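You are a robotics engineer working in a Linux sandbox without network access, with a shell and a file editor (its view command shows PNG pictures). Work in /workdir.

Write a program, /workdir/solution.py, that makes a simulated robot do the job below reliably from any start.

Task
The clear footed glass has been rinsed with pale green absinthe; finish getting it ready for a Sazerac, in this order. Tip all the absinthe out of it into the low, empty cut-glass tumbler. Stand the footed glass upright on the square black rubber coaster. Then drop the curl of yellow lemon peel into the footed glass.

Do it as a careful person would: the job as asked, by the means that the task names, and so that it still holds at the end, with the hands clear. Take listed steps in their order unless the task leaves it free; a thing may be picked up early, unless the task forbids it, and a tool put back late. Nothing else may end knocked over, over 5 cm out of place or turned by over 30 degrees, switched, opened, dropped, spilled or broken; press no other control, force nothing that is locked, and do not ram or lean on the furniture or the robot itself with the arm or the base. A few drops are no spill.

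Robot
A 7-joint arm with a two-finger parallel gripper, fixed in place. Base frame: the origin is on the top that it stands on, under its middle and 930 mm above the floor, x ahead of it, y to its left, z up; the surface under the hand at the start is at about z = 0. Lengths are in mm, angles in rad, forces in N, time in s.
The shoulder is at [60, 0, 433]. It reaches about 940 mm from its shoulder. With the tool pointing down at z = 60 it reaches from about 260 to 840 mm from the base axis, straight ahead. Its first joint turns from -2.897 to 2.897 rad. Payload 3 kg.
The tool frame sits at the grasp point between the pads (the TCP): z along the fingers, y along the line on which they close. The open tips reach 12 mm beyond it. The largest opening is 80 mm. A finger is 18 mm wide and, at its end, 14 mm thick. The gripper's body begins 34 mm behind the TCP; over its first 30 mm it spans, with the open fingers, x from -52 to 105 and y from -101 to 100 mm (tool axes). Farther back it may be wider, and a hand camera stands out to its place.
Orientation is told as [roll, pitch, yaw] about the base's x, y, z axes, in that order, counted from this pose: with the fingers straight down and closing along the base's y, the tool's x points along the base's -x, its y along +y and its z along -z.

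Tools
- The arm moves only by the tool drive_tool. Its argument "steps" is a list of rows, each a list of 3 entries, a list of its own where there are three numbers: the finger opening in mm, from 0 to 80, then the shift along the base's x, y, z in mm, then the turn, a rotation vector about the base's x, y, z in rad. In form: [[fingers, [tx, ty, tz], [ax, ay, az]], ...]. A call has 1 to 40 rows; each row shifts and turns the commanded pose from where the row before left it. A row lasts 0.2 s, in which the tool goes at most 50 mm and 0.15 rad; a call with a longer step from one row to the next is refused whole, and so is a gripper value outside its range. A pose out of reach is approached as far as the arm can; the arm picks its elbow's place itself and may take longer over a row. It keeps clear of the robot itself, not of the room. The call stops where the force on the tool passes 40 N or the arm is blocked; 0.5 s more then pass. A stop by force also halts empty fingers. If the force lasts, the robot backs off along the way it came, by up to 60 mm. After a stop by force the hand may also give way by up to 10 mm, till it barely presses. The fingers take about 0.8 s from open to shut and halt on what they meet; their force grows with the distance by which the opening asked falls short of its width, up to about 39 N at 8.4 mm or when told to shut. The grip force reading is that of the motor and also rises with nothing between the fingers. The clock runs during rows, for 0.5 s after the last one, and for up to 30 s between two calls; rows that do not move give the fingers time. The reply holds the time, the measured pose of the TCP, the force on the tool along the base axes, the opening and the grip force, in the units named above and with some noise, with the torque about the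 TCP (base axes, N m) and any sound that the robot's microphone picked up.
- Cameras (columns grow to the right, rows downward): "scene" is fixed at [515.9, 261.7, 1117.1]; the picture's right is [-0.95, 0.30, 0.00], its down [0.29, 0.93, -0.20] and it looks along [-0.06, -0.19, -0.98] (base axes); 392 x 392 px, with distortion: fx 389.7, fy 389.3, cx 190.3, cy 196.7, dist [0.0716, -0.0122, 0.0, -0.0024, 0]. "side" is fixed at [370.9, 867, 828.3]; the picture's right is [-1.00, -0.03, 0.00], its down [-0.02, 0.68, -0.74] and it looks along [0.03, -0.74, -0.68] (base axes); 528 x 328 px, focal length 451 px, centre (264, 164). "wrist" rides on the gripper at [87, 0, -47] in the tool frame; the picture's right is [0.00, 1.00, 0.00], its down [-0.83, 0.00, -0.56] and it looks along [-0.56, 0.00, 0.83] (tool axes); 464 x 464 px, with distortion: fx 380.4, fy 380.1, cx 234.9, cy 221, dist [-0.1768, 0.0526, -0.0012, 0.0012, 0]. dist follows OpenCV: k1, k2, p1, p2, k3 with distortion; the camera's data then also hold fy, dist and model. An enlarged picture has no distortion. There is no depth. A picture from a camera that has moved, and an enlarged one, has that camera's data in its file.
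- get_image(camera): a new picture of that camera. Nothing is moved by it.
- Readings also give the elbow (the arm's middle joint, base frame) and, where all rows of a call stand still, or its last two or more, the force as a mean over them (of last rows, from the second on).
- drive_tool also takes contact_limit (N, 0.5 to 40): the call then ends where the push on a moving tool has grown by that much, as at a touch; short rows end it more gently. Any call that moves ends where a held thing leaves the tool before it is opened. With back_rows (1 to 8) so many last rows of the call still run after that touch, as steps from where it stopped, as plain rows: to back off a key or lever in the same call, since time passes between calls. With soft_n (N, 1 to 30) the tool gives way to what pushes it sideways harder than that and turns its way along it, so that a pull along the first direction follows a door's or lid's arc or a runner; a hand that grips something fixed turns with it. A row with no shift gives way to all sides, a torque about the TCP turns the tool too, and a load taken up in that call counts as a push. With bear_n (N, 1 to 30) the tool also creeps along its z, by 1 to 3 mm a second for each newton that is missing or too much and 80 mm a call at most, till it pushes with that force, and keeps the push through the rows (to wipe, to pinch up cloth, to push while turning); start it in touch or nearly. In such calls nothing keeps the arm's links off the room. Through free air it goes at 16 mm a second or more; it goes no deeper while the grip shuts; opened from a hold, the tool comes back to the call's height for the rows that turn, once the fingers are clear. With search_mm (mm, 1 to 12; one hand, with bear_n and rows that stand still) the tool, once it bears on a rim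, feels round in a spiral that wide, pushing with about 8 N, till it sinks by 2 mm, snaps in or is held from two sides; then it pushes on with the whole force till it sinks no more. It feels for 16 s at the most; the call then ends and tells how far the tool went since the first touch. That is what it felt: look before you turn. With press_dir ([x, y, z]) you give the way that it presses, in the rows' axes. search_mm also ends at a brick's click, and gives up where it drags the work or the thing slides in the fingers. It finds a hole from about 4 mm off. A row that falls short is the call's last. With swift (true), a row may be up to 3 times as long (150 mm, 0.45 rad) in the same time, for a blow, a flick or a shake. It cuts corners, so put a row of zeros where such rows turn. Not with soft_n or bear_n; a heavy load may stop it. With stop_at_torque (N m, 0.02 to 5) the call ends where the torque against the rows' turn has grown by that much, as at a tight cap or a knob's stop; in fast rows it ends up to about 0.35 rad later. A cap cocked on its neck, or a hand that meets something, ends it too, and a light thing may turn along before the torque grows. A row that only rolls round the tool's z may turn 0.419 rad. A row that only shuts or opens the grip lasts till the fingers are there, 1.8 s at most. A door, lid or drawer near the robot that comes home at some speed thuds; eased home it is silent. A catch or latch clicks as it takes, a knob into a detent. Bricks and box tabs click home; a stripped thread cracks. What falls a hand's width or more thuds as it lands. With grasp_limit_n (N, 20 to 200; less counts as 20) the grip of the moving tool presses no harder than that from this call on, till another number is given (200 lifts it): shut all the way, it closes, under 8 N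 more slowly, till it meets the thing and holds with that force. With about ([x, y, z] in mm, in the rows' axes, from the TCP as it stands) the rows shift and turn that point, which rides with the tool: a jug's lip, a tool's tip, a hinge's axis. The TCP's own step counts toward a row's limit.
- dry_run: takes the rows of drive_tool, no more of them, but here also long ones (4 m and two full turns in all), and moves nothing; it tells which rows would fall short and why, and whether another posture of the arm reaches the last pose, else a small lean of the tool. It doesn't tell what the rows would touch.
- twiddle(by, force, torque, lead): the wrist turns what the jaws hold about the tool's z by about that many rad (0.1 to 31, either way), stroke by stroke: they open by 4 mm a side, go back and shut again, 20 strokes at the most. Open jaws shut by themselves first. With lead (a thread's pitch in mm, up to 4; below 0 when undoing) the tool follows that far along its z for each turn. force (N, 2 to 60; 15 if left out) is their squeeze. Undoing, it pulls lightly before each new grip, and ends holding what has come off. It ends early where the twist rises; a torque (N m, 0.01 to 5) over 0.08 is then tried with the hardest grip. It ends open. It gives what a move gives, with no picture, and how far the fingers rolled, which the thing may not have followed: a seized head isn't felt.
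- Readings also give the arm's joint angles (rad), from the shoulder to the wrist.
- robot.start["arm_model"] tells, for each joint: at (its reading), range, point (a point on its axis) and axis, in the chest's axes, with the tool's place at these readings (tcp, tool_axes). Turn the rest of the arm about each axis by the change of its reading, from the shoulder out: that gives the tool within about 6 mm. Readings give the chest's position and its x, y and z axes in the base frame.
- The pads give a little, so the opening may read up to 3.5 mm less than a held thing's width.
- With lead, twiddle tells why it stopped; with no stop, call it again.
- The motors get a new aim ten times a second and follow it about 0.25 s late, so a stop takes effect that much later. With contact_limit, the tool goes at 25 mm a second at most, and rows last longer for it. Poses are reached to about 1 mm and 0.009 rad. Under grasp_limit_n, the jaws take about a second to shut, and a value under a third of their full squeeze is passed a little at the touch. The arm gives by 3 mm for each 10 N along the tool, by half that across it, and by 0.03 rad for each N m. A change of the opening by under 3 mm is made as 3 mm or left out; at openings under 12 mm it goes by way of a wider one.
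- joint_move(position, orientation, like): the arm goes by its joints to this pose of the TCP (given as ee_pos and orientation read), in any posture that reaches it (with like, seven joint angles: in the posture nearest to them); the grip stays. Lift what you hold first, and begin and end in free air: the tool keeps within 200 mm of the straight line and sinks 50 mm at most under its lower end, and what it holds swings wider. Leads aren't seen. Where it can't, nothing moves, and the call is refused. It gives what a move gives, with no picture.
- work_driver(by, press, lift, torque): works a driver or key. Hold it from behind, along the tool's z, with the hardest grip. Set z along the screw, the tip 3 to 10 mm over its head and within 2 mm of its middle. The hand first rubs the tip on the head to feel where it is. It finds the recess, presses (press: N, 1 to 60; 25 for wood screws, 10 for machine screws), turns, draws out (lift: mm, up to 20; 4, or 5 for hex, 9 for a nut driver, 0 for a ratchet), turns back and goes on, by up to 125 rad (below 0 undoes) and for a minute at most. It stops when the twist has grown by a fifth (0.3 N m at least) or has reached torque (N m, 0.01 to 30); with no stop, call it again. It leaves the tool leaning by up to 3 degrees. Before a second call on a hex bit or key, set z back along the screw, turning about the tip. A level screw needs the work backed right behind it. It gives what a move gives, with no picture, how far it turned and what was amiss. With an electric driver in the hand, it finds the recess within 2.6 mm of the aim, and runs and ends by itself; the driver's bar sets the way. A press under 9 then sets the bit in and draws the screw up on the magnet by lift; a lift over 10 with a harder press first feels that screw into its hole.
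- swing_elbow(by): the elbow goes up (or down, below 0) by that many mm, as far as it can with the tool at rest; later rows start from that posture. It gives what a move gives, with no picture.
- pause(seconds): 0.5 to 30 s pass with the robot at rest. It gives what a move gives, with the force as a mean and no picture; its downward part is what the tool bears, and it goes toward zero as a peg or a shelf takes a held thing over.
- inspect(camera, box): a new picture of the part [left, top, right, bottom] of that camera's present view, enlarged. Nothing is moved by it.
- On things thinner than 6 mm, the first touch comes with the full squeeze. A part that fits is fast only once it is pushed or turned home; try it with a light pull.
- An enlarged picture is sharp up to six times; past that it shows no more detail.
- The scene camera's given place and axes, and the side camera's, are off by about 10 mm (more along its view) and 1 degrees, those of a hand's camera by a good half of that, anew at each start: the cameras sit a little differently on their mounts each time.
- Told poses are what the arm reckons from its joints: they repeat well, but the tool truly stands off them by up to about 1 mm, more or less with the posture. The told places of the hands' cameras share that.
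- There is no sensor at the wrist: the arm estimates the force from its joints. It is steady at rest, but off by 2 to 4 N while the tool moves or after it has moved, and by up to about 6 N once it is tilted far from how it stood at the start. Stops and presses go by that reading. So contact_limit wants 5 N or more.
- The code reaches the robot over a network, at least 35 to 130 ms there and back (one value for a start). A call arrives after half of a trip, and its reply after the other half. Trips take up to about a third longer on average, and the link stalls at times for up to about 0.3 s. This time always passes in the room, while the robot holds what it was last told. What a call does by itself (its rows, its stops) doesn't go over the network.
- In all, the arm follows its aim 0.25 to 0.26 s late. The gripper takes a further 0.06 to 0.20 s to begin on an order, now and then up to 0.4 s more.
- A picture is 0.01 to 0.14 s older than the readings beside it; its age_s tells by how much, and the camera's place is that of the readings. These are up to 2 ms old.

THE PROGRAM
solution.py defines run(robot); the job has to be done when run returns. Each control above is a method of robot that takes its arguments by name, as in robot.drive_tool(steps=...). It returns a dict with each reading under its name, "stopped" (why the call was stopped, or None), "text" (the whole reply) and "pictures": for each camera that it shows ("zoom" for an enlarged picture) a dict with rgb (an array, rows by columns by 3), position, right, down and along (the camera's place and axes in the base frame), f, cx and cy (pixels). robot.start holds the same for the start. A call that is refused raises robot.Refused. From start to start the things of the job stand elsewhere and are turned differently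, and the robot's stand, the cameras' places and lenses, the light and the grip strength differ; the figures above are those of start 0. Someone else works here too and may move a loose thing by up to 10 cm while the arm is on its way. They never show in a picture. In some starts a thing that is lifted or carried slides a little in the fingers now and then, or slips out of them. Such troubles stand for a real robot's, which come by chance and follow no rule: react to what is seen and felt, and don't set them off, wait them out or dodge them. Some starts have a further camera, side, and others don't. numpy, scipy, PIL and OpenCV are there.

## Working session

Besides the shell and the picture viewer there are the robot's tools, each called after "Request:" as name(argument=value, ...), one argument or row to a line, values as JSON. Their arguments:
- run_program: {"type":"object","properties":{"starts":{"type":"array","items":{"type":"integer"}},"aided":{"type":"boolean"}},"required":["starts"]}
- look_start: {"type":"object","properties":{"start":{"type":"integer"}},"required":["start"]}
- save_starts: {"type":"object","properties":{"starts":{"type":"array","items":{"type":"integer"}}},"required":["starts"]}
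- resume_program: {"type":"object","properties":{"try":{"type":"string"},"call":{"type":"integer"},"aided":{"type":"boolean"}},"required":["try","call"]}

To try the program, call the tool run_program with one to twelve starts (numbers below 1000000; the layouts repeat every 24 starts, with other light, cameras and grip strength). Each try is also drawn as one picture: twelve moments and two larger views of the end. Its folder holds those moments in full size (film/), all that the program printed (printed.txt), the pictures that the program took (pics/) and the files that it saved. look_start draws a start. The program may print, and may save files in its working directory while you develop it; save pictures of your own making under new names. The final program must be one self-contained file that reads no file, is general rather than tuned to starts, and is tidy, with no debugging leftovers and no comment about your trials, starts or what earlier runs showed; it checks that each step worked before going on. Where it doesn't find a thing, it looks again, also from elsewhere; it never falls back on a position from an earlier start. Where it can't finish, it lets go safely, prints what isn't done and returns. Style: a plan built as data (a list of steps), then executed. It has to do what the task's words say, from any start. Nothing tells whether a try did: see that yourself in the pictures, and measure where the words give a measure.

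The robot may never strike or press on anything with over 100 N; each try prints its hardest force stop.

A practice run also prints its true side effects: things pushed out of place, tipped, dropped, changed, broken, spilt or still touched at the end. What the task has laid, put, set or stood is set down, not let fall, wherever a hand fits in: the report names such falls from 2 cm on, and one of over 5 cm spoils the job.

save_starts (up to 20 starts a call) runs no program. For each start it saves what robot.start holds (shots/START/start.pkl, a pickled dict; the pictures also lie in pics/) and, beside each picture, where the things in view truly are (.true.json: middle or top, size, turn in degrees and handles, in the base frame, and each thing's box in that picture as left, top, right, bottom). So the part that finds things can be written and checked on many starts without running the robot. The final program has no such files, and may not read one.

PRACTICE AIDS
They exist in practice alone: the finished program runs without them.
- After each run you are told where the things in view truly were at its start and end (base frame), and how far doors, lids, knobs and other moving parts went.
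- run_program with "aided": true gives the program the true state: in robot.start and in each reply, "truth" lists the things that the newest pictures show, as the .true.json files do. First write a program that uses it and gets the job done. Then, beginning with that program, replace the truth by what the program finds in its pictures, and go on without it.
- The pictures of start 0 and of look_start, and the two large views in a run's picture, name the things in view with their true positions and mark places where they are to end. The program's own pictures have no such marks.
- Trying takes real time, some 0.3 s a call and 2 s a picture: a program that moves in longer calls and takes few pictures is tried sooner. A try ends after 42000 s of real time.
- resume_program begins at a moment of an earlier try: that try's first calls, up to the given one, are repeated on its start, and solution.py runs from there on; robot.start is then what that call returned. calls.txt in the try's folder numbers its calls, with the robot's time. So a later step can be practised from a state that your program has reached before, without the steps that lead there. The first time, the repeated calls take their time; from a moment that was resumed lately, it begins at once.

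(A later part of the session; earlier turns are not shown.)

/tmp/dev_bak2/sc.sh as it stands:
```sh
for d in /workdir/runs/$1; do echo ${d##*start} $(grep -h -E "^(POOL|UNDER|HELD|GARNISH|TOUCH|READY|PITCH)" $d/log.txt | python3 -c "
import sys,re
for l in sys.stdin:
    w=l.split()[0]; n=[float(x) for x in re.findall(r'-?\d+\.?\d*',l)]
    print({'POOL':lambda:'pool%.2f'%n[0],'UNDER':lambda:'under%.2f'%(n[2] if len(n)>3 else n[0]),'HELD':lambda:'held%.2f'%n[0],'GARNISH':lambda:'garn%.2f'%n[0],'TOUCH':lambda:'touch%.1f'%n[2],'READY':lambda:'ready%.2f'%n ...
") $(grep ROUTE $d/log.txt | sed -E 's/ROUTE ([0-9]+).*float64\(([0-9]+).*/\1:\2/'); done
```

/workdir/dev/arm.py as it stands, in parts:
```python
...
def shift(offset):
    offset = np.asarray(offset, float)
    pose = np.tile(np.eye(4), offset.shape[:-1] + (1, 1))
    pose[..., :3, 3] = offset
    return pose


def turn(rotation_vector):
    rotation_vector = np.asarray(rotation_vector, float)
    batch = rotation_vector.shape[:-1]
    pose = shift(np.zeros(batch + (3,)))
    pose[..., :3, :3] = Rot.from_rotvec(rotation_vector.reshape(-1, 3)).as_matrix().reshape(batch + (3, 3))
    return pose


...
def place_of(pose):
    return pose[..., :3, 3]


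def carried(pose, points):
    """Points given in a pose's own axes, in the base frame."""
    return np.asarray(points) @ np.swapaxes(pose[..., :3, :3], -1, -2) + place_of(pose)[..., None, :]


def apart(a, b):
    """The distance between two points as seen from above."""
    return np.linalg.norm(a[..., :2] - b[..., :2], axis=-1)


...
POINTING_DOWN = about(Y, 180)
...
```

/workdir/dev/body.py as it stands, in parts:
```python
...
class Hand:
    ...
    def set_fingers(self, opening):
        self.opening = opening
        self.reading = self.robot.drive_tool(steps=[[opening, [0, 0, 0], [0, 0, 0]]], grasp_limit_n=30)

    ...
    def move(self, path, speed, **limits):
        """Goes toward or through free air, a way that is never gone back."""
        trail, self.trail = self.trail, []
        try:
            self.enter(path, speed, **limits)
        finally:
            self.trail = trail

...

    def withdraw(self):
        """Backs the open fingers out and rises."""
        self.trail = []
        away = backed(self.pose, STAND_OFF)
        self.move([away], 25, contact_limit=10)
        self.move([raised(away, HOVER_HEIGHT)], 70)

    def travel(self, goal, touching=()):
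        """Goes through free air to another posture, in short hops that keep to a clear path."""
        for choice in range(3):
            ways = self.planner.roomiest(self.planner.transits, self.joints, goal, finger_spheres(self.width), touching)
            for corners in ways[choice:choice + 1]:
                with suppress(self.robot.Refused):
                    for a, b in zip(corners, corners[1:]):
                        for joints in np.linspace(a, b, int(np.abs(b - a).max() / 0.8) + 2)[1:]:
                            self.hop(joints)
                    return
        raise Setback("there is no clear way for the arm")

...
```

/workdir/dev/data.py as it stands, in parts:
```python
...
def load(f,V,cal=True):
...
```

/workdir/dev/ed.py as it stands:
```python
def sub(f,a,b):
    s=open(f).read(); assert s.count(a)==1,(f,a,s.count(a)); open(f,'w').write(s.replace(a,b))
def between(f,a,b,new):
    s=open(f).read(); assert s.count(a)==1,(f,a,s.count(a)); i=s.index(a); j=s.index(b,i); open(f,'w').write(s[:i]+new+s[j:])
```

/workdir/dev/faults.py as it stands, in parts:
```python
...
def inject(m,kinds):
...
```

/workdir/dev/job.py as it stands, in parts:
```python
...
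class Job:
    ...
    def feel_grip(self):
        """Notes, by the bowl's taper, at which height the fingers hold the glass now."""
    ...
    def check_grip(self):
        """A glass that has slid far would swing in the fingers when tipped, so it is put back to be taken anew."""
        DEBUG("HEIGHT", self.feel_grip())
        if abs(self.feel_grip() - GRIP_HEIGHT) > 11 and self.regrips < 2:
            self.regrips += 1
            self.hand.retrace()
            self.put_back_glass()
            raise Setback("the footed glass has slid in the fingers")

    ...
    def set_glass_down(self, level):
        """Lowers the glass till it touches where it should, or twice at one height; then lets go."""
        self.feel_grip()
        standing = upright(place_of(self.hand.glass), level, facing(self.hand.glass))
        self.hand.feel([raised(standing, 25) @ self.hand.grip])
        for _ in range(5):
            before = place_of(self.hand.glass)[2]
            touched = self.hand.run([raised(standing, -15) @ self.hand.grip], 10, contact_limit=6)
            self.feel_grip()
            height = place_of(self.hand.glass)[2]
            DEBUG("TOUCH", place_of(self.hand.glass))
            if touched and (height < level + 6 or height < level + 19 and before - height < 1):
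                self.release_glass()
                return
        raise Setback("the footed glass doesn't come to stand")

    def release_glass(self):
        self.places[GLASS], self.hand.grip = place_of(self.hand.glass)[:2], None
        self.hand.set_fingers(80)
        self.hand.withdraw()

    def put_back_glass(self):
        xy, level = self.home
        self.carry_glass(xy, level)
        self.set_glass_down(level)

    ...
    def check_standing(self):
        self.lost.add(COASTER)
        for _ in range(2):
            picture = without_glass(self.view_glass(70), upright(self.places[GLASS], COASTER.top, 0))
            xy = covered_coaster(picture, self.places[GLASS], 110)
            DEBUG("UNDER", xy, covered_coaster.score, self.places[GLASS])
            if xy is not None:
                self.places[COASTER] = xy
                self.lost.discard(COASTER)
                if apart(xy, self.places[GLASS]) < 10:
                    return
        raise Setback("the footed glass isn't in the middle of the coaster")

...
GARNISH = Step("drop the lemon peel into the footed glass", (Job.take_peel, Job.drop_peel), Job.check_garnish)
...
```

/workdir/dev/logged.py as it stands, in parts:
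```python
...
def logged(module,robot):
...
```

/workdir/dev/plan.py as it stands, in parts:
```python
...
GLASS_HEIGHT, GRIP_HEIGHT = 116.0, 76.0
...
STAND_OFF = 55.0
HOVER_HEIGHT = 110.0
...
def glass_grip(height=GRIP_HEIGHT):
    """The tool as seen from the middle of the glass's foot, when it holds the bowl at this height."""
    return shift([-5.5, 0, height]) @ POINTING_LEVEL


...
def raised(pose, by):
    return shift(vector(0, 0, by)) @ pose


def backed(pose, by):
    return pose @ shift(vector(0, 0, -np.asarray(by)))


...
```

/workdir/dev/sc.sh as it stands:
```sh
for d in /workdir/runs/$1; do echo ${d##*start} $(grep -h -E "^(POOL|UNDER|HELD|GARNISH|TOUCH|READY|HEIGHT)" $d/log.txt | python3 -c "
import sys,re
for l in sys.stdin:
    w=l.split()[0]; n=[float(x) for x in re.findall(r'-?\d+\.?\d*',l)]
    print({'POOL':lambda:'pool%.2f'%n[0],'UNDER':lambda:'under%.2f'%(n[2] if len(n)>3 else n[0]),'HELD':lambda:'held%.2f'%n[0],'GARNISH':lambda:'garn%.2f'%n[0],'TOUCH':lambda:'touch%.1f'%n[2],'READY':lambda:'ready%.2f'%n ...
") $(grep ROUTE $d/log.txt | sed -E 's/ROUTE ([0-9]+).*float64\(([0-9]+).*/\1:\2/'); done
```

Request:
run_program(
  starts=[18,21,23],
  aided=true,
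)

```text
start 18: the program ran to its end; ended at 275 s after 161 calls; force stops 0; side effects: none; picture: runs/015_start18/film.png
truly, at the start (base frame, mm): footed glass middle [474.0, 172.0, 58.0], turned 109.0 degrees; cut-glass tumbler middle [556.0, 41.0, 42.0], turned 132.0 degrees; rubber coaster middle [349.0, 320.0, 2.0], turned 29.0 degrees; lemon peel middle [219.0, 200.0, 13.0]; ice cube middle [545.0, 411.0, 91.0], turned -65.0 degrees; ice cube middle [537.0, 430.0, 105.0], turned 38.0 degrees
truly, at the end (base frame, mm): footed glass middle [349.0, 319.0, 62.0], turned 129.0 degrees; cut-glass tumbler middle [556.0, 41.0, 42.0], turned 132.0 degrees; rubber coaster middle [349.0, 320.0, 2.0], turned 29.0 degrees; lemon peel middle [354.0, 312.0, 58.0]; ice cube middle [537.0, 430.0, 105.0], turned 38.0 degrees; soda bottle cap middle [32.0, 449.0, 270.0], turned 0.0 degrees; ice cube middle [545.0, 411.0, 91.0], turned -65.0 degrees; ice cube middle [555.0, 440.0, 90.0], turned 27.0 degrees; mixing glass middle [536.0, 431.0, 75.0], turned 0.0 degrees; atomiser cap middle [105.0, 517.0, 111.0], turned 0.0 degrees; atomiser button middle [105.0, 517.0, 113.0], slid to -0.0 (shut 0.0, open 4.0); soda water bottle middle [32.0, 449.0, 140.0], turned 0.0 degrees
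truly, parts that move: atomiser button slides from 0 (shut) to 4 (open) mm: -0 at the start, -0 to -0 on the way, -0 at the end
 'tip the absinthe into the tumbler': the footed glass has slid in the fingers.
 'tip the absinthe into the tumbler': the footed glass has been moved.
 'stand the footed glass on the coaster': the footed glass isn't in the middle of the coaster.

start 21: the program ran to its end; ended at 166 s after 109 calls; force stops 0; side effects: none; picture: runs/015_start21/film.png
truly, at the start (base frame, mm): footed glass middle [422.0, 103.0, 58.0], turned 31.0 degrees; cut-glass tumbler middle [782.0, 177.0, 42.0], turned 80.0 degrees; rubber coaster middle [590.0, 116.0, 2.0], turned -109.0 degrees; lemon peel middle [169.0, 200.0, 13.0]; ice cube middle [475.0, 430.0, 105.0], turned 38.0 degrees; ice cube middle [483.0, 411.0, 91.0], turned -65.0 degrees; ice cube middle [493.0, 440.0, 90.0], turned 27.0 degrees; mixing glass middle [474.0, 431.0, 75.0], turned 0.0 degrees
truly, at the end (base frame, mm): footed glass middle [593.0, 114.0, 62.0], turned 38.0 degrees; cut-glass tumbler middle [782.0, 177.0, 42.0], turned 80.0 degrees; rubber coaster middle [590.0, 116.0, 2.0], turned -109.0 degrees; lemon peel middle [584.0, 114.0, 53.0]; ice cube middle [475.0, 430.0, 105.0], turned 38.0 degrees
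truly, parts that move: top left bar cupboard drawer slides from 0 (shut) to 455 (open) mm: 0 at the start, 0 to 0 on the way, 0 at the end; right bar cupboard drawer slides from 0 (shut) to 455 (open) mm: 0 at the start, 0 to 0 on the way, 0 at the end; second left bar cupboard drawer slides from 0 (shut) to 455 (open) mm: 0 at the start, 0 to 0 on the way, 0 at the end; gift box lid turns from 0 (shut) to 170 (open) degrees: -0 at the start, -0 to -0 on the way, -0 at the end

start 23: the program ran to its end; ended at 176 s after 115 calls; force stops 0; side effects: none; picture: runs/015_start23/film.png
truly, at the start (base frame, mm): footed glass middle [426.0, 619.0, 58.0], turned 78.0 degrees; cut-glass tumbler middle [186.0, 337.0, 42.0], turned 83.0 degrees; rubber coaster middle [322.0, 499.0, 2.0], turned 32.0 degrees; lemon peel middle [517.0, 446.0, 13.0]; ice cube middle [433.0, 221.0, 105.0], turned -97.0 degrees; ice cube middle [427.0, 201.0, 90.0], turned -108.0 degrees; ice cube middle [413.0, 228.0, 91.0], turned 160.0 degrees; mixing glass middle [434.0, 221.0, 75.0], turned -135.0 degrees; bar spoon middle [412.0, -38.0, 8.0], turned 130.0 degrees
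truly, at the end (base frame, mm): footed glass middle [318.0, 506.0, 62.0], turned 36.0 degrees; cut-glass tumbler middle [186.0, 337.0, 42.0], turned 83.0 degrees; rubber coaster middle [322.0, 499.0, 2.0], turned 32.0 degrees; lemon peel middle [322.0, 495.0, 58.0]; ice cube middle [413.0, 228.0, 91.0], turned 160.0 degrees; ice cube middle [433.0, 221.0, 105.0], turned -97.0 degrees; ice cube middle [427.0, 201.0, 90.0], turned -108.0 degrees; mixing glass middle [434.0, 221.0, 75.0], turned -135.0 degrees
truly, parts that move: atomiser button slides from 0 (shut) to 4 (open) mm: -0 at the start, -0 to -0 on the way, -0 at the end; top left bar cupboard drawer slides from 0 (shut) to 455 (open) mm: 0 at the start, 0 to 0 on the way, 0 at the end; second left bar cupboard drawer slides from 0 (shut) to 455 (open) mm: 0 at the start, 0 to 0 on the way, 0 at the end; right bar cupboard drawer slides from 0 (shut) to 455 (open) mm: 0 at the start, 0 to 0 on the way, 0 at the end
```

```bash
cd /workdir; bash dev/sc.sh '015_*'; python3 dev/grips.py '015_*' | cut -c1-1300; sed -n '/^READY/,$p' runs/015_start18/log.txt | grep -v -E "^[0-9]+ joint_move" | cut -c1-200 | head -90
```

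```text
18 ready0.81 h102 touch-0.3 ready0.78 h76 h76 h76 pool0.00 touch9.4 under0.58 under0.66 ready0.80 touch5.7 under0.51 held0.28 held0.26 garn0.25 under0.53 0:6 0:0 0:6 0:6 0:5 0:2 0:2 0:0 0:2 0:4
21 ready0.89 h75 h75 h75 pool0.00 touch5.9 under0.48 held0.49 held0.47 garn0.16 under0.47 0:5 0:4 0:1 0:4 0:3
23 ready0.89 h76 h74 h74 pool0.00 touch5.6 under0.53 held0.24 held0.30 garn0.00 garn0.04 under0.43 0:7 0:5 0:2 0:0 0:3
18 tak(-0,-1,1,t-0,w79.9) tak(0,1,0,t-0,w69.0) tak(-1,-3,-24,t3,w74.6) car(0,-3,-24,t3,w74.6) car(-1,-3,-24,t3,w74.6) car(-1,-3,-24,t3,w74.6) car(-1,-4,-25,t2,w79.9) 
   MOVED footed glass at 60 ['carry_to_tumbler', 'check_grip', 'put_back_glass', 'set_glass_down', 'release_glass'] [471. 169.  59.]->[463. 176.  58.] tcp [427.2, 209.4, 101.9]
 tak(0,0,0,t-0,w79.9) tak(-1,-0,0,t-0,w69.0) tak(-1,1,0,t-0,w69.0) car(-1,1,1,t-0,w69.0) tip(-1,-0,1,t0,w69.0) tip(-1,-0,1,t0,w68.6) tip(-0,0,1,t-0,w68.6) tip(-1,0,1,t-0,w68.6) tip(4,1,2,t-6,w67.7) che(4,-0,3,t7,w67.7) sta(4,0,4,t5,w67.0) sta(4,0,4,t5,w67.0) sta(5,0,4,t4,w67.0) sta(9,-0,1,t-0,w79.9) tak(-1,-0,1,t-0,w79.9) tak(-1,0,-0,t-0,w69.0) tak(0,1,-23,t1,w73.6) sta(-0,1,-24,t1,w73.6) sta(0,1,-23,t1,w73.6) sta(-1,0,-22,t1,w73.6) sta(-1,1,-23,t-0,w79.9)
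21 tak(0,1,-0,t-0,w79.9) tak(-0,0,-0,t-0,w68.5) tak(0,0,1,t-0,w68.1) car(1,-0,0,t-0,w68.1) tip(-0,0,0,t0,w68.1) tip(1,0,3,t-2,w67.3) tip(2,1,3,t-1,w67.3) tip(1,0,3,t-1,w67.3) tip(2,1,3,t-2,w67.3) che(2,0,3,t1,w67.3) sta(2,1,3,t2,w67.3) sta(2,1,3,t2,w67.3) sta(1,0,3,t1,w67.3) sta(2,1,2,t-0,w79.9)
23 tak(1,0,0,t-1,w80.0) tak(1,0,0,t-0,w68.7) tak(1,-0,1,t-0,w68.7) car(2,-0,1,t1,w68.0) tip(1,0,2,t-1,w68.0) tip(3,1,3,t-2,w67.2) tip(3,1,3,t-3,w67.2) tip(3,1,4,t-2,w67.2) tip(3,1,3,t-1,w67.2) che(3,1,3,t3,w67.2) sta(3,2,4,t2,w67.2) sta(3,1,3,t2,w67.2) sta(2,-0,8,t1,w66.1) sta(-4,6,7,t-0,w80.0)
READY [474.52 171.65  -0.  ] 0.8102679409823574
53 drive_tool take_glass 63.0 [470.0, 175.0, 76.0] 79.9 0.0 [0.6, 2.4, 1.5]  
54 drive_tool take_glass 64.8 [470.0, 175.0, 76.0] 69.0 21.8 [-0.1, 0.8, 2.9]  
55 drive_tool take_glass 68.6 [470.0, 174.0, 251.0] 74.6 22.1 [0.8, 1.0, -1.8]   G=[473, 169, 209, 3]
HEIGHT 102.3529411764705
ROUTE 0 (array([ 0.93,  0.36, -0.06,  2.58, -1.73,  1.51, -0.19]), array([-8.]), np.float64(0.502448247185384))
56 drive_tool put_back_glass/carry_glass 72.0 [470.0, 176.0, 277.0] 74.6 21.8 [0.3, 1.4, -0.5]   G=[472, 170, 235, 3]
57 drive_tool put_back_glass/set_glass_down 78.8 [470.0, 175.0, 127.0] 74.6 21.9 [-0.3, 0.7, 0.8]   G=[472, 170, 85, 3]
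58 drive_tool put_back_glass/set_glass_down 82.5 [470.0, 175.0, 102.0] 74.6 21.8 [0.6, 1.0, 3.2] stopped in row 16: the force on the tool changed by as much as was ask  G=[472, 170, 60, 3]
TOUCH [474.34 171.62  -0.35]
59 drive_tool set_glass_down/release_glass 83.5 [470.0, 175.0, 102.0] 79.9 0.2 [0.8, 1.0, 2.7]  
60 drive_tool set_glass_down/release_glass 86.2 [427.0, 209.0, 102.0] 79.9 0.1 [1.4, 0.1, 0.8]   G=[463, 176, 58, 0]
61 drive_tool set_glass_down/release_glass 88.4 [426.0, 209.0, 212.0] 79.9 0.0 [-0.5, 1.8, 1.3]  
Setback in the step 'tip the absinthe into the tumbler': the footed glass has slid in the fingers.
ROUTE 0 (array([ 1.  ,  0.59,  0.1 ,  2.49, -1.54,  1.63, -0.06]), array([330.]), np.float64(6.427165226380734))
62 drive_tool take_glass 91.0 [426.0, 209.0, 212.0] 79.9 0.1 [-0.5, 1.7, 1.2]  
SEEN footed glass [463.92 176.45]
Setback in the step 'tip the absinthe into the tumbler': the footed glass has been moved.
ROUTE 0 (array([ 0.99,  0.64,  0.12,  2.35, -1.37,  1.68, -0.14]), array([320.]), np.float64(6.5229389395177355))
65 drive_tool take_glass 95.1 [401.0, 215.0, 186.0] 79.9 0.1 [1.3, 0.8, 3.4]  
SEEN footed glass [463.94 177.29]
68 drive_tool take_glass 102.0 [418.0, 216.0, 76.0] 79.9 0.0 [0.7, 2.8, 4.7]  
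READY [463.55 175.66   0.8 ] 0.7810767037527901
70 drive_tool take_glass 105.4 [459.0, 179.0, 76.0] 79.9 0.0 [-1.0, 1.9, 3.2]  
71 drive_tool take_glass 106.8 [459.0, 179.0, 76.0] 69.0 22.0 [-0.4, 1.2, 2.1]  
72 drive_tool take_glass 110.6 [459.0, 178.0, 251.0] 69.0 22.1 [0.4, 0.6, 0.6]   G=[463, 176, 233, 0]
HEIGHT 76.00000000000007
SEEN mixing glass [537.54 430.96]
SEEN tumbler [558.94  40.19]
ROUTE 0 (array([ 0.92,  0.41, -0.  ,  2.49, -1.52,  1.58, -0.24]), array([0., 1.]), np.float64(5.209353856637538))
75 drive_tool carry_to_tumbler 114.3 [487.0, 126.0, 251.0] 69.0 21.9 [-1.2, 0.3, 0.1]   G=[490, 122, 234, 0]
HEIGHT 76.00000000000007
76 drive_tool tip_glass 118.6 [480.0, 133.0, 143.0] 69.0 22.5 [-0.2, 0.3, -0.3]   G=[474, 138, 127, 40]
HEIGHT 76.00000000000007
SEEN tumbler [557.92  39.6 ]
78 drive_tool tip_glass 127.3 [532.0, 41.0, 157.0] 68.6 21.8 [-1.1, -0.1, -1.6]   G=[516, 35, 161, 110]
79 drive_tool tip_glass 128.3 [539.0, 42.0, 161.0] 68.6 21.9 [-1.0, 0.8, -2.9]   G=[523, 36, 166, 115]
80 pause tip_glass 131.8 [539.0, 43.0, 161.0] 68.6 21.8 [-1.3, 0.4, -2.8]  
81 drive_tool tip_glass 138.0 [480.0, 134.0, 143.0] 67.7 19.3 [-0.3, -0.3, 0.3]   G=[477, 136, 125, 34]
POOL 0.0
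83 drive_tool check_empty 141.0 [487.0, 125.0, 251.0] 67.7 18.9 [0.5, 1.0, -0.8]   G=[492, 117, 236, 7]
SEEN mixing glass [537.48 431.04]
ROUTE 0 (array([ 0.81,  0.48, -0.04,  2.36, -1.35,  1.62, -0.3 ]), array([32.]), np.float64(2.3159342575425708))
86 drive_tool stand_glass/carry_glass 144.7 [344.0, 320.0, 246.0] 67.0 18.0 [0.0, 1.3, -0.1]   G=[354, 321, 232, 5]
88 drive_tool stand_glass/set_glass_down 151.4 [344.0, 320.0, 100.0] 67.0 18.3 [0.1, 1.5, 0.3]   G=[354, 321, 85, 5]
89 drive_tool stand_glass/set_glass_down 154.5 [345.0, 320.0, 79.0] 67.0 18.3 [1.6, 1.9, 1.5] stopped in row 13: the force on the tool changed by as much as was ask  G=[355, 321, 65, 4]
TOUCH [350.67 320.29   9.38]
90 drive_tool set_glass_down/release_glass 155.6 [345.0, 320.0, 79.0] 79.9 0.0 [1.6, 2.4, 2.0]   G=[359, 321, 62, 0]
91 drive_tool set_glass_down/release_glass 158.4 [290.0, 315.0, 79.0] 79.9 0.0 [1.1, 0.6, 1.2]  
92 drive_tool set_glass_down/release_glass 160.6 [290.0, 315.0, 189.0] 79.9 0.0 [1.4, 0.8, 0.2]  
SEEN footed glass [360.06 320.58]
UNDER [350.06 319.58] 0.5817847 [360.06 320.58]
SEEN footed glass [361.24 321.06]
UNDER [350.24 320.06] 0.66388303 [361.24 321.06]
Setback in the step 'stand the footed glass on the coaster': the footed glass isn't in the middle of the coaster.
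ROUTE 0 (array([ 0.21,  0.57, -0.11,  2.51,  1.52,  1.63,  0.06]), array([100.]), np.float64(2.121444700809925))
103 drive_tool take_glass 175.7 [315.0, 307.0, 368.0] 79.9 0.0 [-0.8, -0.7, -1.3]  
SEEN footed glass [359.27 322.35]
108 drive_tool take_glass 185.7 [370.0, 263.0, 80.0] 79.9 0.3 [-1.2, 0.1, -0.8]  
READY [359.4  321.61   3.2 ] 0.799041999565376
110 drive_tool take_glass 189.0 [360.0, 316.0, 79.0] 79.9 0.0 [-1.8, -0.1, -2.5]  
111 drive_tool take_glass 190.5 [360.0, 316.0, 80.0] 69.0 21.3 [-1.0, 0.0, 1.1]  
112 drive_tool take_glass 194.2 [359.0, 315.0, 254.0] 73.6 21.9 [-1.2, -0.5, -4.5]   G=[357, 321, 213, 1]
SEEN mixing glass [537.54 430.91]
SEEN coaster [350.75 320.41]
ROUTE 0 (array([0.23, 0.35, 0.1 , 2.61, 1.71, 1.52, 0.18]), array([0.]), np.float64(0.6331625485375856))
115 drive_tool stand_glass/carry_glass 197.9 [352.0, 315.0, 272.0] 73.6 22.5 [-0.6, 0.7, -4.7]   G=[350, 320, 231, 1]
SEEN coaster [350.79 320.86]
117 drive_tool stand_glass/set_glass_down 204.6 [352.0, 315.0, 126.0] 73.6 22.2 [-0.5, -0.9, -2.3]   G=[350, 320, 85, 1]
118 drive_tool stand_glass/set_glass_down 207.9 [351.0, 315.0, 103.0] 73.6 21.3 [-0.7, -0.1, -2.9] stopped in row 14: the force on the tool changed by as much as was ask  G=[350, 319, 63, 1]
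TOUCH [350.07 320.34   5.74]
119 drive_tool set_glass_down/release_glass 208.9 [351.0, 315.0, 103.0] 79.9 0.0 [-0.4, 0.2, -1.9]  
120 drive_tool set_glass_down/release_glass 211.6 [361.0, 261.0, 104.0] 79.9 0.0 [-0.3, 0.9, -1.9]  
121 drive_tool set_glass_down/release_glass 213.8 [361.0, 261.0, 213.0] 79.9 0.1 [-1.7, -0.6, -2.3]  
SEEN footed glass [349.72 318.45]
UNDER [349.72 320.45] 0.5104766 [349.72 318.45]
SEEN mixing glass [537.41 430.84]
ROUTE 0 (array([-0.22,  0.67,  1.08,  2.51, -0.81,  1.08,  0.45]), array([66.24, 30.  ]), np.float64(2.1531726894991983))
130 drive_tool take_peel 223.1 [341.0, 274.0, 368.0] 52.1 0.0 [0.1, -0.3, 0.4]  
SEEN lemon peel [220.01 199.75]
135 drive_tool take_peel 233.1 [229.0, 222.0, 61.0] 52.1 0.1 [0.6, 0.5, 1.2]  
SEEN lemon peel [221.18 200.95]
137 drive_tool take_peel 235.8 [222.0, 200.0, 18.0] 52.1 0.1 [1.0, 1.9, 0.5]  
138 drive_tool take_peel 237.5 [222.0, 200.0, 18.0] 11.9 0.0 [0.2, 1.0, 0.3]   P=[222, 201, 16, 0]
139 drive_tool take_peel 242.3 [250.0, 270.0, 146.0] 11.9 0.6 [-0.8, -0.9, -0.7]   P=[251, 270, 145, 0]
HELD 0.2803888888888889
ROUTE 0 (array([ 2.38,  0.44, -1.45,  2.58,  0.76,  0.65, -2.33]), array([150.,   0.]), np.float64(4.15934591168145))
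SEEN footed glass [347.33 319.73]
148 drive_tool drop_peel 258.0 [348.0, 319.0, 139.0] 11.9 0.3 [0.1, 0.3, 0.5]   P=[347, 320, 138, 0]
HELD 0.26105555555555554
```

```bash
cd /workdir; cat > dev/rel.py <<'E'
import sys; sys.path.insert(0,'/workdir/dev')
from plan import *; import pickle,glob
np.set_printoptions(precision=0,suppress=True,linewidth=170)
for f in sorted(glob.glob('/workdir/runs/'+sys.argv[1]),key=lambda f:int(f.split('start')[1])):
    D=pickle.load(open(f+'/d.pkl','rb')); C=D['calls']
    G=lambda c:next((t for t in c.get('truth',[]) if t['name']=='footed glass'),None)
    for i,c in enumerate(C):
        if c['name']=='drive_tool' and c['grip_width']>78 and i and C[i-1].get('finger_force',0)>8 and 'set_glass_down' in c['who']:
            p=C[i-1]; tool=shift(p['ee_pos'])@turn(Rot.from_euler('xyz',p['orientation']).as_rotvec())@POINTING_DOWN; g=np.linalg.inv(tool@np.linalg.inv(glass_grip()))
            print(f.split('runs/')[1],'w%.1f f%.0f'%(p['grip_width'],p['finger_force']),*[(carried(g,[G(k)['centre']])[0]-[0,0,58],G(k)['tilt']) if G(k) else None for k in C[i-1:i+3]],np.array(p['contact_force']),np.array(c['contact_force']), 'dt %.1f'%(c['time']-p['time']))
E
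python3 dev/rel.py '01[1345]_*' | sed 's/array//g'; python3 - <<'E'
import pickle
D=pickle.load(open('/workdir/runs/015_start23/d.pkl','rb'))
for c in D['calls']:
    if 'set_glass_down' in c['who']: print(c['text'][:900]); print([t for t in c['truth'] if t['name']=='footed glass'])
E
```

```text
011_start0 w68.8 f26 (([-1., -1., -0.]), 2) (([-3., -6., -0.]), 1) (([-4., -6., -1.]), 0) (([-4., -6., -1.]), 0) [ 1. -0.  1.] [1. 0. 0.] dt 1.0
013_start2 w68.4 f26 (([-2., -1.,  0.]), 0) (([-2., -2.,  0.]), 0) (([-2., -2.,  0.]), 0) (([-2., -2.,  0.]), 0) [ 2. -4.  4.] [ 3. -4.  4.] dt 1.0
011_start3 w68.4 f21 (([-3.,  0.,  0.]), 4) (([-0.,  1., -2.]), 0) (([-0.,  1., -2.]), 0) (([-0.,  1., -2.]), 0) [1. 1. 1.] [1. 1. 2.] dt 1.0
011_start4 w66.6 f30 (([-2.,  0., 10.]), 2) (([-2., -6., 10.]), 2) (([-2., -3.,  9.]), 0) (([-2., -3.,  9.]), 0) [-2.  1.  1.] [-2.  1.  1.] dt 1.0
011_start5 w68.4 f27 (([-1.,  0.,  1.]), 0) (([-1.,  0.,  1.]), 0) (([-1.,  0.,  1.]), 0) (([-1.,  0.,  1.]), 0) [0. 0. 0.] [ 0. -0.  2.] dt 0.9
011_start6 w67.5 f29 (([-1., -0.,  0.]), 1) (([-2.,  1., -1.]), 0) (([-2.,  1., -1.]), 0) (([-2.,  1., -1.]), 0) [ 1.  2. -2.] [-0.  2. -1.] dt 1.0
011_start7 w68.7 f22 (([-2.,  0.,  0.]), 0) (([-2.,  0.,  0.]), 0) (([-2.,  0.,  0.]), 0) (([-2.,  0.,  0.]), 0) [ 2. -2. -1.] [ 2. -2.  1.] dt 0.9
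013_start8 w68.5 f30 (([-0., -0.,  1.]), 0) (([-1., -1.,  1.]), 0) (([-1., -1.,  1.]), 0) (([-1., -1.,  1.]), 0) [-2. -1.  1.] [-3. -2.  1.] dt 0.9
013_start9 w68.8 f27 (([0., 0., 1.]), 0) (([0., 0., 1.]), 0) (([0., 0., 1.]), 0) (([0., 0., 1.]), 0) [2. 0. 0.] [2. 1. 0.] dt 1.1
013_start10 w65.7 f24 (([5., 0., 9.]), 5) (([3., 0., 6.]), 0) (([3., 0., 6.]), 0) (([3., 0., 6.]), 0) [1. 2. 2.] [1. 3. 2.] dt 1.2
014_start11 w69.1 f24 (([-0.,  1., -1.]), 0) (([-0.,  1., -1.]), 0) (([-0.,  1., -1.]), 0) (([-0.,  1., -1.]), 0) [-3.  2.  2.] [-3.  2.  2.] dt 1.0
014_start12 w69.1 f23 (([-1.,  1.,  0.]), 0) (([-1.,  1.,  0.]), 0) (([-1.,  1.,  0.]), 0) (([-1.,  1.,  0.]), 0) [-1. -1.  3.] [-1. -1.  2.] dt 0.9
013_start13 w67.6 f24 (([3., 1., 0.]), 0) (([3., 1., 0.]), 0) (([3., 1., 0.]), 0) (([3., 1., 0.]), 0) [-0. -1.  0.] [-0. -1.  0.] dt 0.9
014_start14 w67.8 f32 (([-2.,  0.,  1.]), 0) (([-2.,  0.,  1.]), 0) (([-2.,  0.,  1.]), 0) (([-2.,  0.,  1.]), 0) [-3.  0. -2.] [-2.  1. -3.] dt 1.2
013_start15 w65.5 f23 (([ 2., -0.,  9.]), 1) (([2., 6., 8.]), 0) (([1., 7., 8.]), 0) (([1., 7., 8.]), 0) [-2. -1.  0.] [-1.  0.  2.] dt 1.0
014_start16 w68.9 f30 (([0., 0., 0.]), 0) (([0., 0., 0.]), 0) (([0., 0., 0.]), 0) (([0., 0., 0.]), 0) [-1.  2.  4.] [-1.  2.  4.] dt 1.1
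014_start17 w65.2 f22 (([ 7., -0., 10.]), 4) (([2., 0., 8.]), 0) (([2., 0., 8.]), 0) (([2., 0., 8.]), 0) [ 1. -0.  0.] [ 1. -1.  0.] dt 0.9
015_start18 w74.6 f22 (([ -1.,  -3., -24.]), 3) (([ -1.,  -4., -25.]), 2) (([-12.,  -4., -26.]), 0) (([-12.,  -4., -26.]), 0) [1. 1. 3.] [1. 1. 3.] dt 1.0
015_start18 w67.0 f18 (([5., 0., 4.]), 4) (([ 9., -0.,  1.]), 0) (([ 9., -0.,  1.]), 0) (([ 9., -0.,  1.]), 0) [2. 2. 2.] [2. 2. 2.] dt 1.1
015_start18 w73.6 f21 (([ -1.,   0., -22.]), 1) (([ -1.,   1., -23.]), 0) (([ -1.,   1., -23.]), 0) (([ -1.,   1., -23.]), 0) [-1. -0. -3.] [-0.  0. -2.] dt 1.0
014_start19 w68.7 f28 (([ 3., -0.,  1.]), 0) (([ 3., -0.,  1.]), 0) (([ 3., -0.,  1.]), 0) (([ 3., -0.,  1.]), 0) [ 0. -2.  0.] [ 1. -2. -0.] dt 1.2
014_start20 w67.6 f32 (([-2., -1.,  1.]), 0) (([-2., -1.,  1.]), 0) (([-2., -1.,  1.]), 0) (([-2., -1.,  1.]), 0) [-2.  2. -0.] [-2.  2. -0.] dt 1.0
014_start21 w72.5 f27 (([  5.,   2., -20.]), 3) (([  7.,   3., -22.]), 1) (([  6.,   4., -22.]), 0) (([  6.,   4., -22.]), 0) [-1. -4. -1.] [-0. -3. -1.] dt 0.9
015_start21 w67.3 f26 (([1., 0., 3.]), 1) (([2., 1., 2.]), 0) (([2., 1., 2.]), 0) (([2., 1., 2.]), 0) [-1. -5. -2.] [-1. -4. -2.] dt 1.0
014_start22 w68.0 f27 (([-2., -1., -0.]), 0) (([-2., -1., -0.]), 0) (([-2., -1., -0.]), 0) (([-2., -1., -0.]), 0) [0. 0. 3.] [0. 1. 3.] dt 0.9
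015_start23 w66.1 f26 (([ 2., -0.,  8.]), 1) (([-4.,  6.,  7.]), 0) (([-4.,  6.,  7.]), 0) (([-4.,  6.,  7.]), 0) [ 0. -1. -2.] [ 1. -1. -1.] dt 0.9
014_start23 w69.9 f24 (([  4.,  -0., -10.]), 2) (([  3.,   5., -11.]), 0) (([  3.,   5., -11.]), 0) (([  3.,   5., -11.]), 0) [ 0. -2. -1.] [ 0. -2. -1.] dt 1.0
014_start24 w68.5 f29 (([-2.,  0.,  0.]), 0) (([-3., -1.,  0.]), 0) (([-3., -1.,  0.]), 0) (([-3., -1.,  0.]), 0) [-7. -5.  3.] [-7. -4.  3.] dt 1.0
time: 107.5
ee_pos: [316.4, 499.8, 98.8]
orientation: [2.73, 1.571, -0.494]
contact_force: [1.0, 0.2, -2.9]
moment: [0.15, -0.19, 0.32]
grip_width: 67.2
finger_force: 24.4
joint angles: [1.433, 1.014, 0.044, 1.854, -1.614, 1.599, -0.276]
elbow: [99.9, 309.1, 529.9]
joints allow a turn about the tool's z of: [2.269, -3.316]
chest position: [-0.0, 0.1, 433.0]
chest axes: [[1.0, 0.0, 0.0], [0.0, 1.0, 0.0], [0.0, 0.0, 1.0]]
[{'name': 'footed glass', 'centre': [325.0, 500.0, 84.0], 'size': [77.0, 75.0, 116.0], 'yaw': 47.0, 'tilt': 2, 'foot_top_z': [24.0, 144.0]}]
time: 111.3
ee_pos: [316.1, 499.7, 72.9]
orientation: [2.646, 1.569, -0.577]
contact_force: [0.3, -1.2, -1.6]
moment: [0.09, -0.25, 0.52]
grip_width: 66.1
finger_force: 26.4
joint angles: [1.435, 1.087, 0.042, 1.796, -1.614, 1.599, -0.264]
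elbow: [100.0, 315.9, 507.2]
joints allow a turn about the tool's z of: [2.269, -3.316]
chest position: [-0.0, 0.1, 433.0]
chest axes: [[1.0, 0.0, 0.0], [0.0, 1.0, 0.0], [0.0, 0.0, 1.0]]
stopped in row 16: the force on the tool changed by as much as was asked; the commanded pose now lies on the row's line, as far along as the tool got
[{'name': 'footed glass', 'centre': [324.0, 499.0, 63.0], 'size': [77.0, 75.0, 116.0], 'yaw': 47.0, 'tilt': 1, 'foot_top_z': [4.0, 121.0]}]
time: 112.2
ee_pos: [316.1, 499.7, 72.9]
orientation: [2.679, 1.569, -0.545]
contact_force: [0.7, -0.9, -1.3]
mean force: [0.51, -0.89, -1.34]
moment: [0.03, -0.23, 0.48]
grip_width: 80.0
finger_force: 0.1
joint angles: [1.435, 1.087, 0.042, 1.794, -1.614, 1.599, -0.264]
elbow: [100.0, 315.9, 507.2]
joints allow a turn about the tool's z of: [2.269, -3.316]
chest position: [-0.0, 0.1, 433.0]
chest axes: [[1.0, 0.0, 0.0], [0.0, 1.0, 0.0], [0.0, 0.0, 1.0]]
[{'name': 'footed glass', 'centre': [318.0, 506.0, 62.0], 'size': [77.0, 75.0, 116.0], 'yaw': 36.0, 'tilt': 0, 'foot_top_z': [4.0, 120.0]}]
time: 115.0
ee_pos: [260.6, 504.5, 72.4]
orientation: [2.587, 1.569, -0.637]
contact_force: [1.7, -1.1, -1.4]
moment: [0.15, -0.21, 0.47]
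grip_width: 80.0
finger_force: 0.1
joint angles: [1.496, 1.094, 0.094, 1.785, -1.545, 1.667, -0.262]
elbow: [76.0, 318.0, 505.0]
joints allow a turn about the tool's z of: [2.269, -3.316]
chest position: [-0.0, 0.1, 433.0]
chest axes: [[1.0, 0.0, 0.0], [0.0, 1.0, 0.0], [0.0, 0.0, 1.0]]
[{'name': 'footed glass', 'centre': [318.0, 506.0, 62.0], 'size': [77.0, 75.0, 116.0], 'yaw': 36.0, 'tilt': 0, 'foot_top_z': [4.0, 120.0]}]
time: 117.2
ee_pos: [261.5, 504.1, 183.2]
orientation: [2.087, 1.571, -1.136]
contact_force: [-0.1, -1.7, -1.9]
moment: [0.15, -0.24, 0.39]
grip_width: 80.0
finger_force: 0.1
joint angles: [1.482, 0.791, 0.11, 2.005, -1.531, 1.669, -0.347]
elbow: [76.0, 282.2, 596.9]
joints allow a turn about the tool's z of: [2.269, -3.142]
chest position: [-0.0, 0.1, 433.0]
chest axes: [[1.0, 0.0, 0.0], [0.0, 1.0, 0.0], [0.0, 0.0, 1.0]]
[{'name': 'footed glass', 'centre': [318.0, 506.0, 62.0], 'size': [77.0, 75.0, 116.0], 'yaw': 36.0, 'tilt': 0, 'foot_top_z': [4.0, 120.0]}]
```

```bash
cd /workdir; cat > /tmp/e.py <<'E'
import sys; sys.path.insert(0,'/workdir/dev')
from ed import *
P,J,B='dev/plan.py','dev/job.py','dev/body.py'
between(B,'    def withdraw(self):','    def travel','''    def withdraw(self, sink):
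        """Lowers the open fingers by so much, backs them out and rises."""
        self.run([raised(self.pose, -sink)], 25, contact_limit=10)
        away, self.trail = backed(self.pose, STAND_OFF), []
        self.move([away], 25, contact_limit=10)
        self.move([raised(away, HOVER_HEIGHT)], 70)

''')
between(J,'    def release_glass(self):','    def put_back_glass','''    def release_glass(self, sink=0.0):
        self.places[GLASS], self.hand.grip = place_of(self.hand.glass)[:2], None
        self.hand.set_fingers(80)
        self.hand.withdraw(sink)

''')
sub(J,'''            self.feel_grip()
            height = place_of(self.hand.glass)[2]
''','''            slid = self.feel_grip() - GRIP_HEIGHT
            height = place_of(self.hand.glass)[2]
''')
sub(J,'''                self.release_glass()
                return''','''                self.release_glass(slid if slid > 5 else 0.0)
                return''')
sub(J,'''"""Lowers the glass till it touches where it should, or twice at one height; then lets go."""''','''"""Lowers the glass till it touches where it should, or twice at one height, and leaves it where the bowl is narrow."""''')
sub(J,"if apart(xy, self.places[GLASS]) < 10:","if apart(xy, self.places[GLASS]) < (15 if GARNISH in self.done else 12):")
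E
python3 /tmp/e.py
cat > solution.py <<'E'
import sys; sys.path.insert(0,'/workdir/dev')
import job, logged, faults
faults.inject(job,{'glass':90,'tumbler':80,'coaster':85,'lemon peel':90,'slip':1})
def run(robot): logged.logged(job,robot)
E
```

```text
(no output)
```

Request:
run_program(
  starts=[35,38,40,43],
  aided=true,
)

```text
start 35: the program ran to its end; ended at 430 s after 443 calls; force stops 0; side effects: none; picture: runs/016_start35/film.png
truly, at the start (base frame, mm): footed glass middle [306.0, -359.0, 58.0], turned 85.0 degrees; cut-glass tumbler middle [652.0, -352.0, 42.0], turned 118.0 degrees; rubber coaster middle [339.0, -144.0, 2.0], turned -78.0 degrees; lemon peel middle [191.0, 22.0, 13.0]; ice cube middle [538.0, 0.0, 105.0], turned -7.0 degrees; ice cube middle [530.0, -20.0, 91.0], turned -110.0 degrees; ice cube middle [558.0, -7.0, 90.0], turned -18.0 degrees; soda bottle cap middle [194.0, 371.0, 270.0], turned -45.0 degrees; mixing glass middle [538.0, 1.0, 75.0], turned -45.0 degrees
truly, at the end (base frame, mm): footed glass middle [345.0, -148.0, 62.0], turned 146.0 degrees; cut-glass tumbler middle [652.0, -352.0, 42.0], turned 118.0 degrees; rubber coaster middle [340.0, -145.0, 2.0], turned -78.0 degrees; lemon peel middle [306.0, 26.0, 8.0]; ice cube middle [538.0, 0.0, 105.0], turned -7.0 degrees; ice cube middle [530.0, -20.0, 91.0], turned -110.0 degrees; mixing glass middle [538.0, 1.0, 75.0], turned -45.0 degrees; ice cube middle [558.0, -7.0, 90.0], turned -18.0 degrees; small white dish middle [365.0, 327.0, 10.0], turned -45.0 degrees; absinthe atomiser middle [294.0, 366.0, 53.0], turned -45.0 degrees; bar spoon middle [674.0, -83.0, 8.0], turned -140.0 degrees; soda water bottle middle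 [194.0, 371.0, 140.0], turned -45.0 degrees; julep strainer middle [724.0, -116.0, 11.0], turned -49.0 degrees; soda bottle cap middle [194.0, 371.0, 270.0], turned -45.0 degrees
truly, parts that move: gift box lid turns from 0 (shut) to 170 (open) degrees: -0 at the start, -0 to -0 on the way, -0 at the end; atomiser button slides from 0 (shut) to 4 (open) mm: -0 at the start, -0 to -0 on the way, -0 at the end
 'tip the absinthe into the tumbler': the footed glass isn't where it was.
 'tip the absinthe into the tumbler': the tumbler isn't where it was.
 'stand the footed glass on the coaster': the footed glass isn't in the middle of the coaster.
 'drop the lemon peel into the footed glass': the lemon peel has slipped out of the fingers.
 'drop the lemon peel into the footed glass': the lemon peel isn't where it was.
 'drop the lemon peel into the footed glass': the lemon peel isn't where it was.
 'drop the lemon peel into the footed glass': the lemon peel isn't where it was.
 'drop the lemon peel into the footed glass': the lemon peel isn't where it was.
 'drop the lemon peel into the footed glass': the lemon peel isn't where it was.
Not done: drop the lemon peel into the footed glass

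start 38: the program ran to its end; ended at 509 s after 489 calls; force stops 0; side effects: none; picture: runs/016_start38/film.png
truly, at the start (base frame, mm): footed glass middle [419.0, 10.0, 58.0], turned -66.0 degrees; cut-glass tumbler middle [603.0, 30.0, 42.0], turned -138.0 degrees; rubber coaster middle [383.0, 384.0, 2.0], turned -99.0 degrees; lemon peel middle [169.0, 200.0, 13.0]
truly, at the end (base frame, mm): footed glass middle [384.0, 383.0, 62.0], turned -44.0 degrees; cut-glass tumbler middle [603.0, 30.0, 42.0], turned -138.0 degrees; rubber coaster middle [383.0, 384.0, 2.0], turned -98.0 degrees; lemon peel middle [261.0, 254.0, 8.0]; ice cube middle [396.0, 469.0, 91.0], turned -65.0 degrees; ice cube middle [388.0, 488.0, 105.0], turned 38.0 degrees; mixing glass middle [387.0, 489.0, 75.0], turned 0.0 degrees; ice cube middle [406.0, 498.0, 90.0], turned 27.0 degrees; bar spoon middle [586.0, 468.0, 8.0], turned -95.0 degrees; julep strainer middle [644.0, 479.0, 11.0], turned -4.0 degrees; small white dish middle [35.0, 596.0, 10.0], turned 0.0 degrees
truly, parts that move: gift box lid turns from 0 (shut) to 170 (open) degrees: -0 at the start, -0 to -0 on the way, -0 at the end; atomiser button slides from 0 (shut) to 4 (open) mm: -0 at the start, -0 to -0 on the way, -0 at the end
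 'tip the absinthe into the tumbler': the footed glass isn't where it was.
 'tip the absinthe into the tumbler': the tumbler isn't where it was.
 'stand the footed glass on the coaster': the coaster has been moved.
 'drop the lemon peel into the footed glass': the lemon peel isn't where it was.
 'drop the lemon peel into the footed glass': the lemon peel has slipped out of the fingers.
 'drop the lemon peel into the footed glass': the lemon peel can't be found.
 'drop the lemon peel into the footed glass': the lemon peel can't be found.
 'drop the lemon peel into the footed glass': the lemon peel isn't where it was.
 'drop the lemon peel into the footed glass': the lemon peel isn't where it was.
Not done: drop the lemon peel into the footed glass

start 40: the program ran to its end; ended at 309 s after 196 calls; force stops 0; side effects: none; picture: runs/016_start40/film.png
truly, at the start (base frame, mm): footed glass middle [260.0, -212.0, 58.0], turned 52.0 degrees; cut-glass tumbler middle [465.0, -383.0, 42.0], turned 34.0 degrees; rubber coaster middle [379.0, 67.0, 2.0], turned 65.0 degrees; lemon peel middle [261.0, 22.0, 13.0]
truly, at the end (base frame, mm): footed glass middle [378.0, 69.0, 62.0], turned 89.0 degrees; cut-glass tumbler middle [465.0, -383.0, 42.0], turned 34.0 degrees; rubber coaster middle [379.0, 67.0, 2.0], turned 65.0 degrees; lemon peel middle [380.0, 57.0, 58.0]; ice cube middle [550.0, 2.0, 105.0], turned -7.0 degrees; ice cube middle [543.0, -18.0, 91.0], turned -110.0 degrees; soda bottle cap middle [206.0, 372.0, 270.0], turned -45.0 degrees; ice cube middle [570.0, -4.0, 90.0], turned -18.0 degrees; mixing glass middle [550.0, 3.0, 75.0], turned -45.0 degrees; atomiser cap middle [306.0, 369.0, 111.0], turned -45.0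 degrees; atomiser button middle [306.0, 369.0, 113.0], slid to -0.0 (shut 0.0, open 4.0); soda water bottle middle [206.0, 372.0, 140.0], turned -45.0 degrees; small white dish middle [377.0, 328.0, 10.0], turned -45.0 degrees; absinthe atomiser middle [306.0, 369.0, 53.0], turned -45.0 degrees
truly, parts that move: atomiser button slides from 0 (shut) to 4 (open) mm: -0 at the start, -0 to -0 on the way, -0 at the end
 'tip the absinthe into the tumbler': the footed glass isn't where it was.
 'tip the absinthe into the tumbler': the tumbler isn't where it was.
 'stand the footed glass on the coaster': the footed glass isn't in the middle of the coaster.
 'drop the lemon peel into the footed glass': the lemon peel isn't where it was.
 'drop the lemon peel into the footed glass': the lemon peel has slipped out of the fingers.

start 43: the program ran to its end; ended at 302 s after 235 calls; force stops 0; side effects: none; picture: runs/016_start43/film.png
truly, at the start (base frame, mm): footed glass middle [378.0, 175.0, 58.0], turned 9.0 degrees; cut-glass tumbler middle [531.0, 90.0, 42.0], turned -92.0 degrees; rubber coaster middle [273.0, 344.0, 2.0], turned 117.0 degrees; lemon peel middle [169.0, 200.0, 13.0]; soda bottle cap middle [-117.0, 492.0, 270.0], turned 0.0 degrees; ice cube middle [388.0, 473.0, 105.0], turned 38.0 degrees; ice cube middle [396.0, 454.0, 91.0], turned -65.0 degrees; ice cube middle [406.0, 483.0, 90.0], turned 27.0 degrees; mixing glass middle [387.0, 474.0, 75.0], turned 0.0 degrees; soda water bottle middle [-117.0, 492.0, 140.0], turned 0.0 degrees; small white dish middle [35.0, 581.0, 10.0], turned 0.0 degrees; absinthe atomiser middle [-44.0, 560.0, 53.0], turned 0.0 degrees
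truly, at the end (base frame, mm): footed glass middle [274.0, 342.0, 62.0], turned 48.0 degrees; cut-glass tumbler middle [531.0, 90.0, 42.0], turned -91.0 degrees; rubber coaster middle [273.0, 344.0, 2.0], turned 117.0 degrees; lemon peel middle [272.0, 170.0, 13.0]; ice cube middle [396.0, 454.0, 91.0], turned -65.0 degrees; ice cube middle [388.0, 473.0, 105.0], turned 38.0 degrees; mixing glass middle [387.0, 474.0, 75.0], turned 0.0 degrees; ice cube middle [406.0, 483.0, 90.0], turned 27.0 degrees; top left bar cupboard drawer middle [150.0, 121.0, -153.0], slid to 0.0 (shut 0.0, open 455.0); bar spoon middle [586.0, 468.0, 8.0], turned -95.0 degrees
truly, parts that move: atomiser button slides from 0 (shut) to 4 (open) mm: -0 at the start, -0 to -0 on the way, -0 at the end; top left bar cupboard drawer slides from 0 (shut) to 455 (open) mm: 0 at the start, 0 to 0 on the way, 0 at the end; second left bar cupboard drawer slides from 0 (shut) to 455 (open) mm: 0 at the start, 0 to 0 on the way, 0 at the end
 'tip the absinthe into the tumbler': the footed glass has been moved.
 'tip the absinthe into the tumbler': the tumbler isn't where it was.
 'stand the footed glass on the coaster': the coaster has been moved.
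 'drop the lemon peel into the footed glass': the lemon peel has been moved.
 'drop the lemon peel into the footed glass': the lemon peel has slipped out of the fingers.
 'drop the lemon peel into the footed glass': the lemon peel has been moved.
 'drop the lemon peel into the footed glass': the lemon peel isn't in the fingers.
 'drop the lemon peel into the footed glass': the lemon peel isn't in the fingers.
 'drop the lemon peel into the footed glass': the lemon peel isn't where it was.
Not done: drop the lemon peel into the footed glass
```

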